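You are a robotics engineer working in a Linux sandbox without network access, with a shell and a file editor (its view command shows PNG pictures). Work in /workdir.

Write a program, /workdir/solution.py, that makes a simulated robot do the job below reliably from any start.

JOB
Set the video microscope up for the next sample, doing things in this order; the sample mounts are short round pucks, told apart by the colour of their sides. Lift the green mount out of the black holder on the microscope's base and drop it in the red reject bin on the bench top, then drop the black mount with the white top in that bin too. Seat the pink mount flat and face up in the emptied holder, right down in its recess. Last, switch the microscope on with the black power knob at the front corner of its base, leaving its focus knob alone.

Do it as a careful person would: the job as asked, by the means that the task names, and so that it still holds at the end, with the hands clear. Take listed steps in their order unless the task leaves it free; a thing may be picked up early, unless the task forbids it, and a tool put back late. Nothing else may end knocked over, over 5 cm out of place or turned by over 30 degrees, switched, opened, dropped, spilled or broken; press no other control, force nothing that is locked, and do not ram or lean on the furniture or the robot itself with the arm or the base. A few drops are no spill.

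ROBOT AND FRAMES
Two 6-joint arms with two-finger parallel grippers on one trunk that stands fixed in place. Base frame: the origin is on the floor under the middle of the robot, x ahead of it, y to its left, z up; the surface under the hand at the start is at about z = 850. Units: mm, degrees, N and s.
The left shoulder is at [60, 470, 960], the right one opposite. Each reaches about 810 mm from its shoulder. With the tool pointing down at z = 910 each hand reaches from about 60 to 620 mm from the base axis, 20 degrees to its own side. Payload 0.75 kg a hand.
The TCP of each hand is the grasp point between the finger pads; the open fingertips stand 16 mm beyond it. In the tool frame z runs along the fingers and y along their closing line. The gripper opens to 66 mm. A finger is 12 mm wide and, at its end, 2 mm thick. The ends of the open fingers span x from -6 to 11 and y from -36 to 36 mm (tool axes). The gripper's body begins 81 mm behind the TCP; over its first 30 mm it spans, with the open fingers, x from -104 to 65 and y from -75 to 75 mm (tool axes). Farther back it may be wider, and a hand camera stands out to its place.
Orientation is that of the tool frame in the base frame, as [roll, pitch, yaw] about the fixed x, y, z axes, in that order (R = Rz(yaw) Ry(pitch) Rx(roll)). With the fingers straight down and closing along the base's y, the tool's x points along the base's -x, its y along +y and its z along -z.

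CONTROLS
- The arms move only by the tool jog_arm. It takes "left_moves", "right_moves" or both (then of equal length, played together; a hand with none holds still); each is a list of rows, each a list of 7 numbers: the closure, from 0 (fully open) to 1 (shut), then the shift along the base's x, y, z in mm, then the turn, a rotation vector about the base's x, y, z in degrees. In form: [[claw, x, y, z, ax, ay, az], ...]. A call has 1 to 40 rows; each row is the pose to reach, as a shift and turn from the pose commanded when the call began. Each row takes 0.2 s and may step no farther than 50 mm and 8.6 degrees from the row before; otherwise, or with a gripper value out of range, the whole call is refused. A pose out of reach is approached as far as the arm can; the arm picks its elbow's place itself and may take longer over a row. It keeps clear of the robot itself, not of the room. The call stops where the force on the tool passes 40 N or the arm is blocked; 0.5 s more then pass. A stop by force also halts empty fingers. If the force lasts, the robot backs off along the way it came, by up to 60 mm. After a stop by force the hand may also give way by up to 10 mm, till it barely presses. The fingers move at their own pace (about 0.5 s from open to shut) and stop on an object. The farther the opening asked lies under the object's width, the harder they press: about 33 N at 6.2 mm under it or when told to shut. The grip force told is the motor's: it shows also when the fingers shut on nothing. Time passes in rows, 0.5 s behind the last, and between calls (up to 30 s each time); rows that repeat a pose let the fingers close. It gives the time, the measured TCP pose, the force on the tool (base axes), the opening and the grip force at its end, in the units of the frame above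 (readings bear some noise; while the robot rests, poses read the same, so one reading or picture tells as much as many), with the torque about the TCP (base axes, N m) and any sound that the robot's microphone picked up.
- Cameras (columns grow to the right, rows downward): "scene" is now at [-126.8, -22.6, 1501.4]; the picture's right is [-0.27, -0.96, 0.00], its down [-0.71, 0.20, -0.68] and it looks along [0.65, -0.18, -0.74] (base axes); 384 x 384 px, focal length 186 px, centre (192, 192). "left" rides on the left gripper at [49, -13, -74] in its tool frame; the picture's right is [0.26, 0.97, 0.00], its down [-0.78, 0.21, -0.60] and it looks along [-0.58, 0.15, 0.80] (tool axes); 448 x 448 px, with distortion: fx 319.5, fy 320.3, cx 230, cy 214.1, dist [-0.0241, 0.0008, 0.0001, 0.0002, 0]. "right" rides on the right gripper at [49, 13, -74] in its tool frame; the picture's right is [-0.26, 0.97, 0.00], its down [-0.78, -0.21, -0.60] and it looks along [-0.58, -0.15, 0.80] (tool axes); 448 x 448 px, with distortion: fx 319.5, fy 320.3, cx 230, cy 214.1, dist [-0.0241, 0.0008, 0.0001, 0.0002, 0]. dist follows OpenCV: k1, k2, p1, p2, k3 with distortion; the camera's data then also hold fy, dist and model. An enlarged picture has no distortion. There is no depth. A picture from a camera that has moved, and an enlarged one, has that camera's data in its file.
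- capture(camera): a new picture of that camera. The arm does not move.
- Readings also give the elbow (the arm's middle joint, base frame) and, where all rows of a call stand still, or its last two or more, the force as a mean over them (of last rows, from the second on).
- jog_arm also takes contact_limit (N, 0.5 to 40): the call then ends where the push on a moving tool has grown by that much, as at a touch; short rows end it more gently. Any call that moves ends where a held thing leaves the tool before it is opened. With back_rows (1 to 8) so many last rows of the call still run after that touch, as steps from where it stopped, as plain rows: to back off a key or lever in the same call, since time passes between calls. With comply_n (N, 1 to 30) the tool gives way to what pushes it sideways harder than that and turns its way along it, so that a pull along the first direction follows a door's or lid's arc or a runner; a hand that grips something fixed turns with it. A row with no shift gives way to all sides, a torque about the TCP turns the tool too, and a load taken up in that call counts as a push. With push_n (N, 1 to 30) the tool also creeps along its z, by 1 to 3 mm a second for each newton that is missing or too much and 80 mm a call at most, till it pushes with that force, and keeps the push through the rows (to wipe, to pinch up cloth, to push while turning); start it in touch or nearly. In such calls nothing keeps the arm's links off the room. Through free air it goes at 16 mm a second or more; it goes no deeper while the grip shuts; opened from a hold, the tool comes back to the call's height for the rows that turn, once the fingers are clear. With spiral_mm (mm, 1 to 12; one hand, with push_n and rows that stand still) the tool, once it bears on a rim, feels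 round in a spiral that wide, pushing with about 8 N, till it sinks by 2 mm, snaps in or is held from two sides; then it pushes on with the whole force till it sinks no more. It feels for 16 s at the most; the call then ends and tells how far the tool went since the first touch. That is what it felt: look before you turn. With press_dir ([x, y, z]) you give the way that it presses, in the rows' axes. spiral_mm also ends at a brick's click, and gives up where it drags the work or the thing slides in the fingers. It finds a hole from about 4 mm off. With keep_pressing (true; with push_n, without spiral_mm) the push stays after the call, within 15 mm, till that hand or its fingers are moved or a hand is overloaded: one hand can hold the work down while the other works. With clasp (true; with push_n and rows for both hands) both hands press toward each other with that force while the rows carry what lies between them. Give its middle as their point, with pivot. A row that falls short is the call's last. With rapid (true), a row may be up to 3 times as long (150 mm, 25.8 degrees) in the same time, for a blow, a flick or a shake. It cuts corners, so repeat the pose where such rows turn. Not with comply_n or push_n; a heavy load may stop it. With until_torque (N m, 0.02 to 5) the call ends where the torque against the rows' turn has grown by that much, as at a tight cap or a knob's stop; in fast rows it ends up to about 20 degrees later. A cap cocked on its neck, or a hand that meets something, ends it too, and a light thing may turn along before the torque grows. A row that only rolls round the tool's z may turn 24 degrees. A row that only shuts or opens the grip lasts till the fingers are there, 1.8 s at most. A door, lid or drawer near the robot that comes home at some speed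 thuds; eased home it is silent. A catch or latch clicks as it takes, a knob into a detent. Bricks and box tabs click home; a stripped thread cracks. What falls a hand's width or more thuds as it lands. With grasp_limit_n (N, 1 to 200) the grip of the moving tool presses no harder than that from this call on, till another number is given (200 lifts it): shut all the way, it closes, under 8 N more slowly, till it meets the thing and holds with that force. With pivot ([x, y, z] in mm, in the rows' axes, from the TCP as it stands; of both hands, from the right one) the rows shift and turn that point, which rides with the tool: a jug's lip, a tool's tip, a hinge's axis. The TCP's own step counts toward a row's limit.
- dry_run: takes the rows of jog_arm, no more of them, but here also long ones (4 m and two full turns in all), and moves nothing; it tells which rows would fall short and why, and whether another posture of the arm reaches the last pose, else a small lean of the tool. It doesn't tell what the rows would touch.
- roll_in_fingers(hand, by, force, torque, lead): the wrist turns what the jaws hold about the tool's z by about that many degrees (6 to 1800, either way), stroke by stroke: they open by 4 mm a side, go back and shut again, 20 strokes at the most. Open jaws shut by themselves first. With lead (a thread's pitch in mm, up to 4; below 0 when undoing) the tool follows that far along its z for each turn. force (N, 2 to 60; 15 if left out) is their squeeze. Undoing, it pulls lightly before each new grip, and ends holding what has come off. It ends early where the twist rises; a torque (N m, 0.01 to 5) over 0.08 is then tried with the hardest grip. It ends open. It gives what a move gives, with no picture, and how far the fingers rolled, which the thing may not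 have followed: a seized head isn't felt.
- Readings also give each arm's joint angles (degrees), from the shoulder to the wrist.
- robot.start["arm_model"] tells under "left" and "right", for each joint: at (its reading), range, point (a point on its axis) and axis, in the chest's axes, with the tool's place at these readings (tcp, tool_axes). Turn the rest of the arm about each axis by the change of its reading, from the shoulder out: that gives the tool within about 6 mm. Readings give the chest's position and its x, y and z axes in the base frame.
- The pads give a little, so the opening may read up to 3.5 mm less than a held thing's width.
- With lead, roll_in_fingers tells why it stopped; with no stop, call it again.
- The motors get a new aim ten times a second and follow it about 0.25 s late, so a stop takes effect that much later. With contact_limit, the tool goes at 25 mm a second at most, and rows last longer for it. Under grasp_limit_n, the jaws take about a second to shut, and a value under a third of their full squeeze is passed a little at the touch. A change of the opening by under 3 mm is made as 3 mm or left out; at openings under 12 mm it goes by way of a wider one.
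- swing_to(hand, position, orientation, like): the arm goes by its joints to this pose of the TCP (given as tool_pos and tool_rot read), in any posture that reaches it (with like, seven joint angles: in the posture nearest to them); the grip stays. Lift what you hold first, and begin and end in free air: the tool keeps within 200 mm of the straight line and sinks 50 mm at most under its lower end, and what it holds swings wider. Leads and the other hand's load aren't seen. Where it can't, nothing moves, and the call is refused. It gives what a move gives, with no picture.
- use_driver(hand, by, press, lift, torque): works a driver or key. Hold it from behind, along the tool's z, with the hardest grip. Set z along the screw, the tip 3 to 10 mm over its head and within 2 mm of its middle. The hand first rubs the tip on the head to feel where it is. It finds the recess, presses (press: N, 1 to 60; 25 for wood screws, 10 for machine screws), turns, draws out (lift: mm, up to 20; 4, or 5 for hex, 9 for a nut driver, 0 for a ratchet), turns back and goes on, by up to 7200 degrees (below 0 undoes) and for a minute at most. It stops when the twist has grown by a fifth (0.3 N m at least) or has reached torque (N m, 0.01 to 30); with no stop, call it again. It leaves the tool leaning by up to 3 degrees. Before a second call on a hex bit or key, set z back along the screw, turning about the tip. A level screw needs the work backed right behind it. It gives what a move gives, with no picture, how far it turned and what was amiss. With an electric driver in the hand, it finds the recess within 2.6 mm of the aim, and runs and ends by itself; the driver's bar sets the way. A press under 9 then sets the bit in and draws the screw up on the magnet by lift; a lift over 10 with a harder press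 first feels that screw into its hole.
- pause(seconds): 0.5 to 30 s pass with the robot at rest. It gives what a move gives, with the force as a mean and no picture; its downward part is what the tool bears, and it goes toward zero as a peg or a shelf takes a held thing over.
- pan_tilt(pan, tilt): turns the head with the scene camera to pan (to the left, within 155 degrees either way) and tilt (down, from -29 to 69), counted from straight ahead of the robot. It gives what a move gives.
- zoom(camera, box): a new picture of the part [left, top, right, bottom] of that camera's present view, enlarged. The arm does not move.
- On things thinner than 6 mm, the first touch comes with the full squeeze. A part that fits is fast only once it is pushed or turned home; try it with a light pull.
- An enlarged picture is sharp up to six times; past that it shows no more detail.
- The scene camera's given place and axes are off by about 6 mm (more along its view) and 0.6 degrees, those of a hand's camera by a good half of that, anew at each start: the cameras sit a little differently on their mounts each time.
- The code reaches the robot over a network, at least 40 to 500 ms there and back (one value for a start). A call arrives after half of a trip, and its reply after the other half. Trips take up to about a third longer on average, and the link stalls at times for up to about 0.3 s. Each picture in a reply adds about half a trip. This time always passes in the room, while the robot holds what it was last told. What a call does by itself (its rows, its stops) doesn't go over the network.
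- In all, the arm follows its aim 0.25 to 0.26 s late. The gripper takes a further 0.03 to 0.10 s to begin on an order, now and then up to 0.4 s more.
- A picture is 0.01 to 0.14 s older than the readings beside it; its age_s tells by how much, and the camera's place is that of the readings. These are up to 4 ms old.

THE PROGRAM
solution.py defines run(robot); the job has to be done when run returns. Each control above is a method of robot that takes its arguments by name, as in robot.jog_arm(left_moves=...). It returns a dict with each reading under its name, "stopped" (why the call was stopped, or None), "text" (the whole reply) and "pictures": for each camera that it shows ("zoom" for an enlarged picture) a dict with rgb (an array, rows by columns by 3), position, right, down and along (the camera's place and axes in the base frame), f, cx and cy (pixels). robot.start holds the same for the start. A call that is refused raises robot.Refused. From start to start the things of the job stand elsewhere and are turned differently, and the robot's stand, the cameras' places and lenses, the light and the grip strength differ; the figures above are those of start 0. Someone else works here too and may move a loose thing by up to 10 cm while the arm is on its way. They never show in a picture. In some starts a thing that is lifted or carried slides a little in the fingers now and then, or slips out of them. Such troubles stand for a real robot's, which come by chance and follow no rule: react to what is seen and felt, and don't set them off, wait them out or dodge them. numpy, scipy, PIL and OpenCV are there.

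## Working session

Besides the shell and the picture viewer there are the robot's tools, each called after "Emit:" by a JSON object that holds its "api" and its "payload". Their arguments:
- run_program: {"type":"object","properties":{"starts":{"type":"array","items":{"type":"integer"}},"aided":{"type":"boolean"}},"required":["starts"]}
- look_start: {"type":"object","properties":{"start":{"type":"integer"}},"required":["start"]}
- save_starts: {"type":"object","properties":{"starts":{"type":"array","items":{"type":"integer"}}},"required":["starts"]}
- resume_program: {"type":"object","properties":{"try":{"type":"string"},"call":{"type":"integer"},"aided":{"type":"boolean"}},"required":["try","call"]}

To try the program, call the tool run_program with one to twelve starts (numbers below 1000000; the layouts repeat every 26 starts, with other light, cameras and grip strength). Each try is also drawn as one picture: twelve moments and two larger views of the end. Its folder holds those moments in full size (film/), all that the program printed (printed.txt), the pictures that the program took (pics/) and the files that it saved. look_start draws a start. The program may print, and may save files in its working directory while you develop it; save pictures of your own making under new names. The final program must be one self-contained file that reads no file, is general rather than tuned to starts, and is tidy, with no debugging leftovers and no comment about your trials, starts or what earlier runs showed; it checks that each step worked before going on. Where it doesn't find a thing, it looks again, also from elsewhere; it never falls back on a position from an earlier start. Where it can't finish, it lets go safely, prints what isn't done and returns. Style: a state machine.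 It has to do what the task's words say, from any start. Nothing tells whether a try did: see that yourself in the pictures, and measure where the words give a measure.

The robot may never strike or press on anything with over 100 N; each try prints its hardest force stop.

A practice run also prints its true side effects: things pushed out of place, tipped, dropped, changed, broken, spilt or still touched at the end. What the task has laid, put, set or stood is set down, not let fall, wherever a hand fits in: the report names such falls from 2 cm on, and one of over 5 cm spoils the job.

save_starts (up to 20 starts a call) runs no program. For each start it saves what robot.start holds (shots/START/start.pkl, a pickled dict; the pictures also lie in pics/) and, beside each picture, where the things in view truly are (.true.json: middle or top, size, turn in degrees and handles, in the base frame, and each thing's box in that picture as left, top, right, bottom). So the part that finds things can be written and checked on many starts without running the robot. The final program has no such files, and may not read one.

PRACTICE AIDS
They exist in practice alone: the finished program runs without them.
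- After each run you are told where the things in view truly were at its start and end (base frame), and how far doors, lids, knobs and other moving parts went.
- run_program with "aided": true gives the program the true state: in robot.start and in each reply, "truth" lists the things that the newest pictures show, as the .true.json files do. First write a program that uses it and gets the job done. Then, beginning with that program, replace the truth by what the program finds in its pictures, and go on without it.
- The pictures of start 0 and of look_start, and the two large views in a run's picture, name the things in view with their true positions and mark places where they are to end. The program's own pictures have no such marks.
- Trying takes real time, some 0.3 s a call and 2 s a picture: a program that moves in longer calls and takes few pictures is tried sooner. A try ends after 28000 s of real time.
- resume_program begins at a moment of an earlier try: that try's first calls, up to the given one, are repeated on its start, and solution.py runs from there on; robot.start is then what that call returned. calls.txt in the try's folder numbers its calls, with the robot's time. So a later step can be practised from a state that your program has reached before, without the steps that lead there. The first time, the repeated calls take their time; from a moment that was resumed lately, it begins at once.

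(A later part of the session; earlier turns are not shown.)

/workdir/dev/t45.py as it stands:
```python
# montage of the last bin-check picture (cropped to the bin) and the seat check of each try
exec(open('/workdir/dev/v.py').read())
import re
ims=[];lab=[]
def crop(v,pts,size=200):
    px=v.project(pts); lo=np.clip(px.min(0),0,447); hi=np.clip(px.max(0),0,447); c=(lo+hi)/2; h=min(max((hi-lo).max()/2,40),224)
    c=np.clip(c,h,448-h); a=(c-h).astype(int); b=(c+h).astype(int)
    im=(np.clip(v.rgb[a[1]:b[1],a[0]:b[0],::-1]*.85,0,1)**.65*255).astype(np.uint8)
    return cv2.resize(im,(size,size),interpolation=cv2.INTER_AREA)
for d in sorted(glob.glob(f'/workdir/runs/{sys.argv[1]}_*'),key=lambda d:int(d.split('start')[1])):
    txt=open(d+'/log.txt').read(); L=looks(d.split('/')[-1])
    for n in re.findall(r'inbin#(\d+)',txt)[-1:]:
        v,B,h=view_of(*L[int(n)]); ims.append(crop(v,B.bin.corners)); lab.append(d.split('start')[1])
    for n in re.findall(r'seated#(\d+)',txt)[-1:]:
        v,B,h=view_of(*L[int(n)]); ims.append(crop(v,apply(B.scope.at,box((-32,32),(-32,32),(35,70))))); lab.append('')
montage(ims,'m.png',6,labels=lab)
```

```bash
cd /workdir/dev && ls src && wc -l src/* && cat build.sh && ls ../runs | tail -5 && cat ../runs/031_start305/log.txt | head -150
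```

```text
00_head.py
10_geom.py
20_models.py
30_vision.py
40_arm.py
50_bench.py
60_plan.py
70_job.py
    8 src/00_head.py
  157 src/10_geom.py
  148 src/20_models.py
  296 src/30_vision.py
  252 src/40_arm.py
  352 src/50_bench.py
  403 src/60_plan.py
  409 src/70_job.py
 2025 total
#!/bin/bash
cd /workdir/dev
python3 - "$@" <<'P'
import glob,sys
parts=[open(f).read().strip('\n') for f in sorted(glob.glob('src/[0-9]*.py'))]
text=parts[0]+'\n\n'+'\n\n\n'.join(parts[1:])+'\n'
for a in sys.argv[1:]: text+='\n\n'+open(a+'.py').read()
open('/workdir/solution.py','w').write(text)
compile(text,'solution.py','exec')
P
029_start317
029_start319
029_start321
030_start305
031_start305
    0 == SURVEY call 0 step 0 real 12
  113    knob#5 45.49748192058348
  113    mount#5 green green [683.5 179.6 909.9] z0.000
  113    bin#8 [ 569.3 -183.3  850. ] -1
  113    scan scope [679.9 175.  850. ] ['green [683.5 179.6 909.9] z0.000', 'black [414.1  -6.9 863. ] z1.000', 'pink [539.9 -67.1 863. ] z1.000', 'blue [471.2 345.  863. ] z1.000']
  113 == CALIBRATE call 8 step 0 real 29
  120   open l 66.0 -> 65.5
  124   mv l 351mm -> [ 420.4  244.  1099.9] az-33 t7 err [ 2.7  1.8 -3.3] dq [-0.38, 0.91, -0.69, -0.04, 0.77, -0.49] F [-12, 8, -7] w65.5
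  125   look#12 l anch True corr [-9.7 -6.   0.  -0.5 -0.7 -1.6] 
  128   mv l 122mm -> [ 516.2  220.4 1041.1] az-29 t29 err [-0.5  2.  -2.1] dq [-0.17, 0.14, -0.03, 0.03, 0.56, -0.25] F [1, 0, 7] w65.5
  129   look#15 l anch True corr [-0.1  1.7 -0.5  0.3 -0.1  0. ] 
  133   mv l 116mm -> [ 558.5  329.2 1024.7] az-50 t54 err [-0.5 -0.6 -1.3] dq [-0.05, 0.21, -0.12, 0.03, 0.48, 0.07] F [-7, -2, 3] w65.5
  134   look#18 l anch True corr [-0.5  1.1  0.4  0.5  0.   0.3] 
  136   open r 66.0 -> 66.1
  140   mv l 386mm -> [ 289.6  558.7 1181.7] az20 t1 err [-0.4 -1.3  1.7] dq [0.12, -0.49, 0.1, 0.17, -0.33, 0.11] F [-8, -4, -12] w65.5
  145   mv r 458mm -> [ 354.7 -116.4 1098.1] az50 t7 err [ 2.   0.3 -5.1] dq [-0.23, 0.86, -0.36, 0.13, 0.4, -0.25] F [-14, -16, -12] w66.1
  146   look#23 r anch True corr [-11.1  -6.3  -0.1   4.    5.2  -3. ] 
  149   mv r 114mm -> [ 434.4  -82.1 1041.8] az47 t29 err [ 0.4 -2.  -1.4] dq [-0.04, 0.11, -0.08, -0.45, 0.51, -0.6] F [2, 3, 8] w66.1
  150   look#26 r anch True corr [-1.   0.5 -0.8  0.2 -0.  -0.2] 
  153   mv r 131mm -> [ 559.6  -49.  1024.5] az57 t54 err [ 0.4  0.9 -1.5] dq [0.0, 0.3, -0.24, 0.25, 0.07, 0.37] F [-20, -13, -5] w66.1
  154   look#29 r anch True corr [ 0.8  0.2  0.   0.3 -0.2  0.3] 
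  154 == LOOK call 29 step 0 real 113
  160   mv r 601mm -> [ 288.4 -560.  1184.3] az-20 t0 err [-1.6  0.   4.3] dq [-0.1, -0.26, -0.66, -0.01, 0.42, -0.45] F [-10, 4, -14] w66.1
  160    bin#31 [ 569.7 -182.7  850. ] -0
  160    mount#32 green green [683.4 179.7 909.9] z0.000
  160 == PLAN call 32 step 0 real 129
  160 == PICK call 33 step 0 real 135
  160    route left bench c36.4 az-7 t60 58.0 [678.2 176.4 915. ]
  166   open l 58.0 -> 57.7
  172   mv l 538mm -> [601.3 183.9 957.2] az-7 t59 err [ 0.4 -2.2 -2.9] dq [-0.03, 0.41, -0.46, 1.54, -0.45, -1.3] F [-11, 9, 3] w57.7
  173   look#37 l anch True corr [-0.3 -0.7  0.7 -0.4  0.2 -0. ] 
  173    bin#38 [ 569.8 -182.9  850. ] -0
  173    mount#38 green green [684.7 182.2 910. ] z-0.000
  177   mv l 12mm -> [604.3 172.  962.4] az5 t60 err [1.7 0.8 2.3] dq [-0.12, 0.02, -0.25, -0.36, 0.06, -0.02] F [-12, 11, 1] w57.7
  178   mv l 5mm -> [601.5 171.9 957.7] az5 t60 err [-1.1  0.6 -2.4] dq [0.1, 0.13, 0.16, 0.0, 0.34, 0.59] F [2, -1, 4] w57.7
  179   mv l 6mm -> [604.3 170.7 962.8] az5 t60 err [ 1.7 -0.5  2.6] dq [-0.03, 0.15, -0.73, 0.47, 0.26, -0.53] F [0, -1, -7] w57.7
  180   look#43 l anch True corr [ 0.5 -0.1  0.7 -0.2 -0.  -0. ] 
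  180    bin#44 [ 570.1 -182.9  850. ] -0
  180    mount#44 green green [685.2 179.7 910. ] z0.000
  184   mv l 16mm -> [602.8 186.4 961.3] az-8 t60 err [ 0.1 -0.6  1.1] dq [0.01, -0.08, 0.09, -0.86, -0.18, 0.61] F [15, -10, -5] w57.7
  185   look#47 l anch True corr [-0.7 -0.   0.3  0.1 -0.1 -0. ] 
  185    bin#48 [ 570.1 -182.9  850. ] -0
  185    mount#48 green green [685.1 181.9 910.1] z0.000
  189   mv l 14mm -> [601.6 174.1 955.1] az5 t59 err [-1.2  1.9 -5.1] dq [-0.02, 0.27, 0.07, 0.89, 0.45, -0.16] F [-11, 10, 1] w57.7
  190   mv l 6mm -> [603.5 171.1 959.7] az4 t60 err [ 0.7 -1.1 -0.5] dq [-0.01, 0.19, -0.23, 0.05, -0.2, -0.45] F [1, -2, -7] w57.7
  191   look#52 l anch True corr [ 0.4 -0.1  0.6 -0.2 -0.  -0.1] 
  191    bin#53 [ 570.1 -182.9  850. ] -0
  191    mount#53 green green [685.  179.7 910. ] z0.000
  195   mv l 16mm -> [602.8 186.6 964.2] az-8 t61 err [ 0.2 -0.2  4. ] dq [-0.07, -0.39, 0.21, -1.17, -0.35, 1.54] F [13, -10, -7] w57.7
  196   mv l 7mm -> [602.2 188.1 957.8] az-7 t60 err [-0.3  1.3 -2.3] dq [-0.08, 0.08, 0.18, 0.13, 0.04, 0.45] F [-4, 4, 4] w57.7
  197   mv l 2mm -> [601.4 186.9 958.6] az-7 t59 err [-1.1  0.1 -1.5] dq [0.19, 0.09, -0.26, 2.05, 0.69, -1.82] F [0, 1, -8] w57.7
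  198   look#58 l anch True corr [-0.1 -0.1  1.   0.  -0.1  0. ] 
  198    bin#59 [ 570.1 -182.9  850. ] -0
  198    mount#59 green green [684.8 179.8 910. ] z0.000
  202   mv l 61mm -> [653.5 181.9 927.9] az-7 t60 err [-0.3  2.2 -2.3] dq [-0.16, -0.02, 0.32, 0.05, -0.04, 0.28] F [-14, 8, 3] w57.7
  203   mv l 2mm -> [653.6 180.  928.9] az-7 t60 err [-0.2  0.3 -1.2] dq [-0.0, 0.05, 0.21, -0.87, -0.07, 0.98] F [-13, 8, 4] w57.7
  204   look#63 l anch True corr [ 0.4  0.1 -0.6 -0.  -0.1 -0. ] 
  204    mount#63 green green [685.2 179.7 909.9] z0.000
  207   mv l 30mm -> [680.3 175.3 914.3] az-7 t60 err [ 0.3 -1.2 -0.7] dq [0.07, 0.17, 0.04, -1.37, -0.24, 1.39] F [-15, 8, 4] w57.7
  208   look#66 l anch True corr [-0.1  0.2  0.   0.  -0.1  0.1] 
  208    mount#66 green green [687.  182.6 910. ] z-0.000
  210   mv l 12mm -> [684.9 186.6 914.7] az-5 t60 err [ 0.7 -0.1 -0.4] dq [-0.06, 0.17, -0.36, 0.97, 0.01, -0.75] F [-13, 7, 4] w57.7
  211   look#69 l anch True corr [ 0.4  0.2  0.2 -0.  -0.   0. ] 
  211    mount#69 green green [686.9 182.4 910. ] z-0.000
  214   open l 0 -> 25.8
  215   mv l 12mm -> [685.9 187.5 927.4] az-4 t60 err [ 1.   2.9 -2.8] dq [-0.21, 0.25, -0.05, -0.0, 0.19, -0.01] F [1, 1, -10] w25.8
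  216   mv l 3mm -> [686.2 186.5 930.7] az-4 t60 err [1.3 1.9 0.5] dq [-0.22, 0.02, -0.16, 0.37, -0.02, -0.39] F [1, -1, -7] w25.8
  219   STOP jog_arm stopped in row 8 (left hand): the held thing left the tool; the commanded pose is now the measured one
  219   mv l 86mm -> [616.4 191.  980.1] az-5 t61 err [ 9.1 -0.2  4.8] dq [-0.55, 0.93, -2.05, 0.35, -0.28, -1.08] F [-3, 4, 0] w0.0
  219 PRINT PICK: the green mount slipped out of the fingers
  219 == RECOVER call 73 step 0 real 290
  222   open l 48 -> 47.6
  224   open r 66.1 -> 66.1
  224 == LOOK call 77 step 0 real 304
  229   mv l 531mm -> [ 289.9  561.  1177.5] az20 t0 err [-0.1  1.  -2.5] dq [-0.25, -0.12, 0.62, 0.06, -0.48, -0.14] F [-6, -4, -11] w47.6
  229    bin#79 [ 570.1 -182.9  850. ] -0
  229    bin#82 [ 569.9 -182.8  850. ] -0
  229    scan scope [679.9 175.  850. ] ['black [414.1  -6.9 863. ] z1.000', 'pink [539.9 -67.1 863. ] z1.000', 'blue [471.2 345.  863. ] z1.000', 'green [689.4 353.  863. ] z1.000']
  229 == PLAN call 82 step 0 real 322
  229 == PICK call 83 step 0 real 335
  229    route left bench c16.4 az-3 t30 58.0 [688.6 353.  873.9]
  243   open l 58.0 -> 57.7
  248   mv l 438mm -> [ 643.6  353.4 1027.9] az-2 t29 err [-0.  -1.6 -4. ] dq [0.14, 0.49, -0.25, 0.06, 0.33, 0.34] F [-19, 4, -4] w57.7
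  251   mv l 77mm -> [642.1 357.9 950.9] az-3 t30 err [-1.5  2.9 -1. ] dq [-0.15, -0.39, 0.86, -0.39, -0.43, -0.03] F [4, -1, 7] w57.7
  252   look#88 l anch False corr [-0.1 -0.  -0.5 -0.   0.  -0. ] 
  252    bin#89 [ 570.1 -182.9  850. ] -0
  252    mount#89 green green [690.9 353.3 863.1] z1.000
  255   mv l 61mm -> [674.8 352.9 899.5] az-2 t30 err [ 0.2 -1.1 -0.6] dq [0.03, 0.19, -0.3, 0.3, 0.23, 0.5] F [-20, 3, 1] w57.7
  256   look#92 l anch False corr [ 0.2  0.1  0.2  0.  -0.1  0. ] 
  256    mount#92 green green [691.  353.2 862.9] z1.000
  258   mv l 31mm -> [689.8 352.9 873.3] az-2 t30 err [-0.9 -0.5 -0.5] dq [0.01, -0.15, 0.36, 0.2, -0.2, 0.04] F [-20, 4, 0] w57.7
  259   look#95 l anch False corr [ 0.2 -0.   0.1 -0.  -0.   0. ] 
  259    mount#95 green green [691.1 353.3 863.2] z1.000
  261   open l 0 -> 35.7
  262   mv l 15mm -> [692.1 354.1 888.8] az-2 t30 err [1.6 0.7 1.2] dq [-0.17, 0.26, -0.73, 0.41, 0.4, -0.28] F [11, -3, -6] w35.7
  264   mv l 27mm -> [684.5 353.3 914.5] az-3 t30 err [-1.  -0.3 -1.8] dq [-0.03, -0.29, 0.92, 0.25, -0.78, -0.06] F [26, -3, -2] w35.7
  264 == CARRY call 98 step 0 real 409
  265   look#100 l anch False corr [-0.1 -0.1  0.1 -0.  -0.   0. ] held 0.60 [12.6  0.4 23.1] tilt 0.3 at [  4.7 178.5  38.3]
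  265 == SET_DOWN call 100 step 0 real 414
  265 PRINT SET_DOWN: no clear way for the left arm
  265 == RECOVER call 101 step 0 real 416
  269   mv l 55mm -> [660.3 353.7 965. ] az-3 t30 err [ 1.3 -0.7  1.9] dq [0.07, 0.38, -1.07, -0.08, 0.81, 0.05] F [21, -3, -2] w35.7
  269 == CARRY call 103 step 0 real 427
  270   look#105 l anch False corr [-0.1 -0.1  0.3 -0.  -0.  -0.1] held 0.74 [12.6  0.4 23. ] tilt 0.4 at [-19.7 178.9  89. ]
  270 == SET_DOWN call 105 step 0 real 431
  273   mv l 15mm -> [658.7 355.3 980.1] az-3 t30 err [-1.5  1.7 -1.7] dq [-0.0, -0.08, 0.33, -0.44, 0.24, -0.02] F [1, 1, -8] w35.7
  277   mv l 329mm -> [476.9  81.5 980.4] az-61 t30 err [ 0.3  0.9 -1.4] dq [-0.19, 0.03, 0.24, 0.41, -0.14, -0.43] F [-14, 10, -4] w35.7
  279   mv l 49mm -> [477.   81.1 931.4] az-61 t30 err [ 0.3  0.4 -0.4] dq [-0.11, 0.1, -0.12, 0.18, 0.21, -0.17] F [1, -1, 5] w35.7
  280   look#111 l anch False corr [-0.2  0.1 -0.5 -0.  -0.   0.1] held 0.78 [12.6  0.5 23.2] tilt 0.2 at [-202.3  -95.1   54.5]
  283   mv l 29mm -> [478.6  75.9 902.5] az-61 t31 err [-0.4 -0.4 -0.8] dq [0.11, -0.04, 0.3, -0.07, -0.5, 0.21] F [2, -1, 5] w35.7
  284   look#114 l anch False corr [-0.2  0.1 -0.5  0.1  0.1 -0. ] held 0.85 [12.6  0.5 23.3] tilt 0.1 at [-200.5 -100.4   25.6]
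  286   mv l 12mm -> [479.3  76.8 889.6] az-61 t31 err [0.4 0.4 1.7] dq [-0.0, -0.26, 0.18, -0.15, -0.22, -0.13] F [2, -2, 7] w35.7
  287   look#117 l anch False corr [ 0.1 -0.  -0.1 -0.   0.   0.2] held 0.85 [12.6  0.6 23.1] tilt 0.4 at [-199.3  -99.4   13.2]
  290   open l 58.0 -> 57.7
  293   mv l 95mm -> [458.7 117.8 973. ] az-62 t31 err [1.1 0.5 5.9] dq [-0.18, -0.43, -0.34, 0.18, 0.33, -0.64] F [14, -11, -1] w57.7
  294   look#121 l anch True corr [-0.4  0.4 -0.2  0.   0.   0. ] 
  294    mount#121 green green [479.   76.7 862.9] z1.000
  294 == PLAN call 121 step 0 real 493
  294 == PICK call 121 step 0 real 494
  294    route right bin c9.3 az37 t45 58.0 [477.   75.2 874.4]
  300   mv l 513mm -> [ 291.6  558.1 1178.3] az20 t0 err [ 1.6 -1.9 -1.7] dq [0.42, 0.02, 0.33, 0.14, -0.36, 0.0] F [-8, -4, -12] w57.7
  301   open r 58.0 -> 58.0
  307   mv r 663mm -> [426.7  37.7 935.9] az36 t45 err [ 0.8  0.4 -2.2] dq [-0.05, 0.29, -0.06, -0.14, -0.25, 0.35] F [-9, -16, 1] w58.0
  308   look#126 r anch True corr [ 1.2 -0.4  2.5 -0.4 -0.1 -0.5] 
  308    mount#127 green green [480.5  74.8 862.5] z1.000
  312   mv r 60mm -> [461.4  60.5 894.4] az36 t45 err [-0.3 -0.6 -0.8] dq [-0.05, 0.05, -0.15, 0.61, 0.37, -0.29] F [-12, -20, 1] w58.0
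  313   look#130 r anch True corr [-0.2  0.4  0.2  0.2 -0.  -0. ] 
  313    mount#130 green green [480.9  75.6 862.3] z1.000
  316   mv r 31mm -> [478.9  73.6 872.5] az37 t45 err [-0.1 -0.5 -1.3] dq [-0.06, -0.04, 0.32, 0.07, -0.3, -0.08] F [-14, -22, 1] w58.0
  317   look#133 r anch True corr [-0.1 -0.7  0.3  0.  -0.  -0.1] 
  317    mount#133 green green [480.7  75.2 862.7] z1.000
  319   open r 0 -> 36.5
  321   mv r 6mm -> [479.7  71.4 879.1] az36 t45 err [-0.1 -1.3 -7.9] dq [0.02, 0.57, 0.23, -0.55, -0.15, 0.92] F [0, -1, -10] w36.5
  322   mv r 9mm -> [479.9  73.6 887.5] az37 t45 err [0.1 0.9 0.5] dq [0.01, 0.16, -0.42, 0.29, 0.19, -0.41] F [-1, -2, -9] w36.5
  324   mv r 28mm -> [473.5  68.9 914.6] az37 t45 err [-0.6  0.5  0.6] dq [0.01, -0.09, 0.06, 0.32, -0.08, -0.13] F [15, 25, -4] w36.5
  324 == CARRY call 137 step 0 real 536
  325   look#139 r anch True corr [-0.1  0.2 -0.2 -0.  -0.1  0. ] held 0.79 [ 5.8 -0.4 12.5] tilt 6.0 at [-202.1 -104.    51.5]
  325 == DROP call 139 step 0 real 539
  328   mv r 49mm -> [472.2  70.2 963.8] az37 t45 err [-1.2  1.1 -0.7] dq [0.11, 0.1, -0.11, 0.14, 0.07, -0.0] F [0, -1, -10] w36.5
  332   mv r 273mm -> [ 556.1 -182.  1024.6] az7 t46 err [0.8 1.1 7.6] dq [0.09, -0.39, -0.47, -0.28, 0.04, -0.16] F [17, 16, 2] w36.5
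  334   mv r 10mm -> [ 556.6 -184.3 1014.9] az9 t40 err [ 0.2 -1.3 -2.4] dq [-0.05, 0.23, -0.05, -0.1, 0.34, 0.24] F [-17, -12, -5] w36.5
  335   look#144 r anch False corr [ 0.5  0.2 -0.2  0.   0.1  0.1] held 0.84 [ 5.8 -0.4 12.5] tilt 11.6 at [-118.1 -359.4  151.4]
  335    bin#145 [ 569.2 -182.7  850. ] -0
  338   mv r 62mm -> [ 555.8 -181.7  952.8] az9 t40 err [-0.7  1.4 -0.5] dq [0.27, 0.1, 0.0, -0.63, 0.08, 0.54] F [3, 3, 7] w36.5
  339   open r 50 -> 50.5
  342   mv r 68mm -> [ 556.3 -182.3 1018.3] az10 t40 err [-0.2  0.8  0.9] dq [-0.04, 0.06, -0.38, 0.62, 0.32, -0.76] F [0, 0, -10] w50.5
  342 == CHECK_BIN call 148 step 0 real 574
  346   mv r 149mm -> [ 455.4 -220.4 1120.6] az74 t15 err [ 0.7 -1.1  1.7] dq [-0.31, 0.04, -0.38, 0.38, 0.26, -0.35] F [-17, -12, -13] w50.5
  347   look#151 r anch True corr [ 0.8  0.8 -0.5  0.1 -0.   0.2] 
  347    inbin#151 True
```

```bash
cd /workdir/dev && python3 t45.py 028 && ls -la m.png
```

```text
-rw-r--r-- 1 agent agent 1364401 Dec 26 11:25 m.png
```

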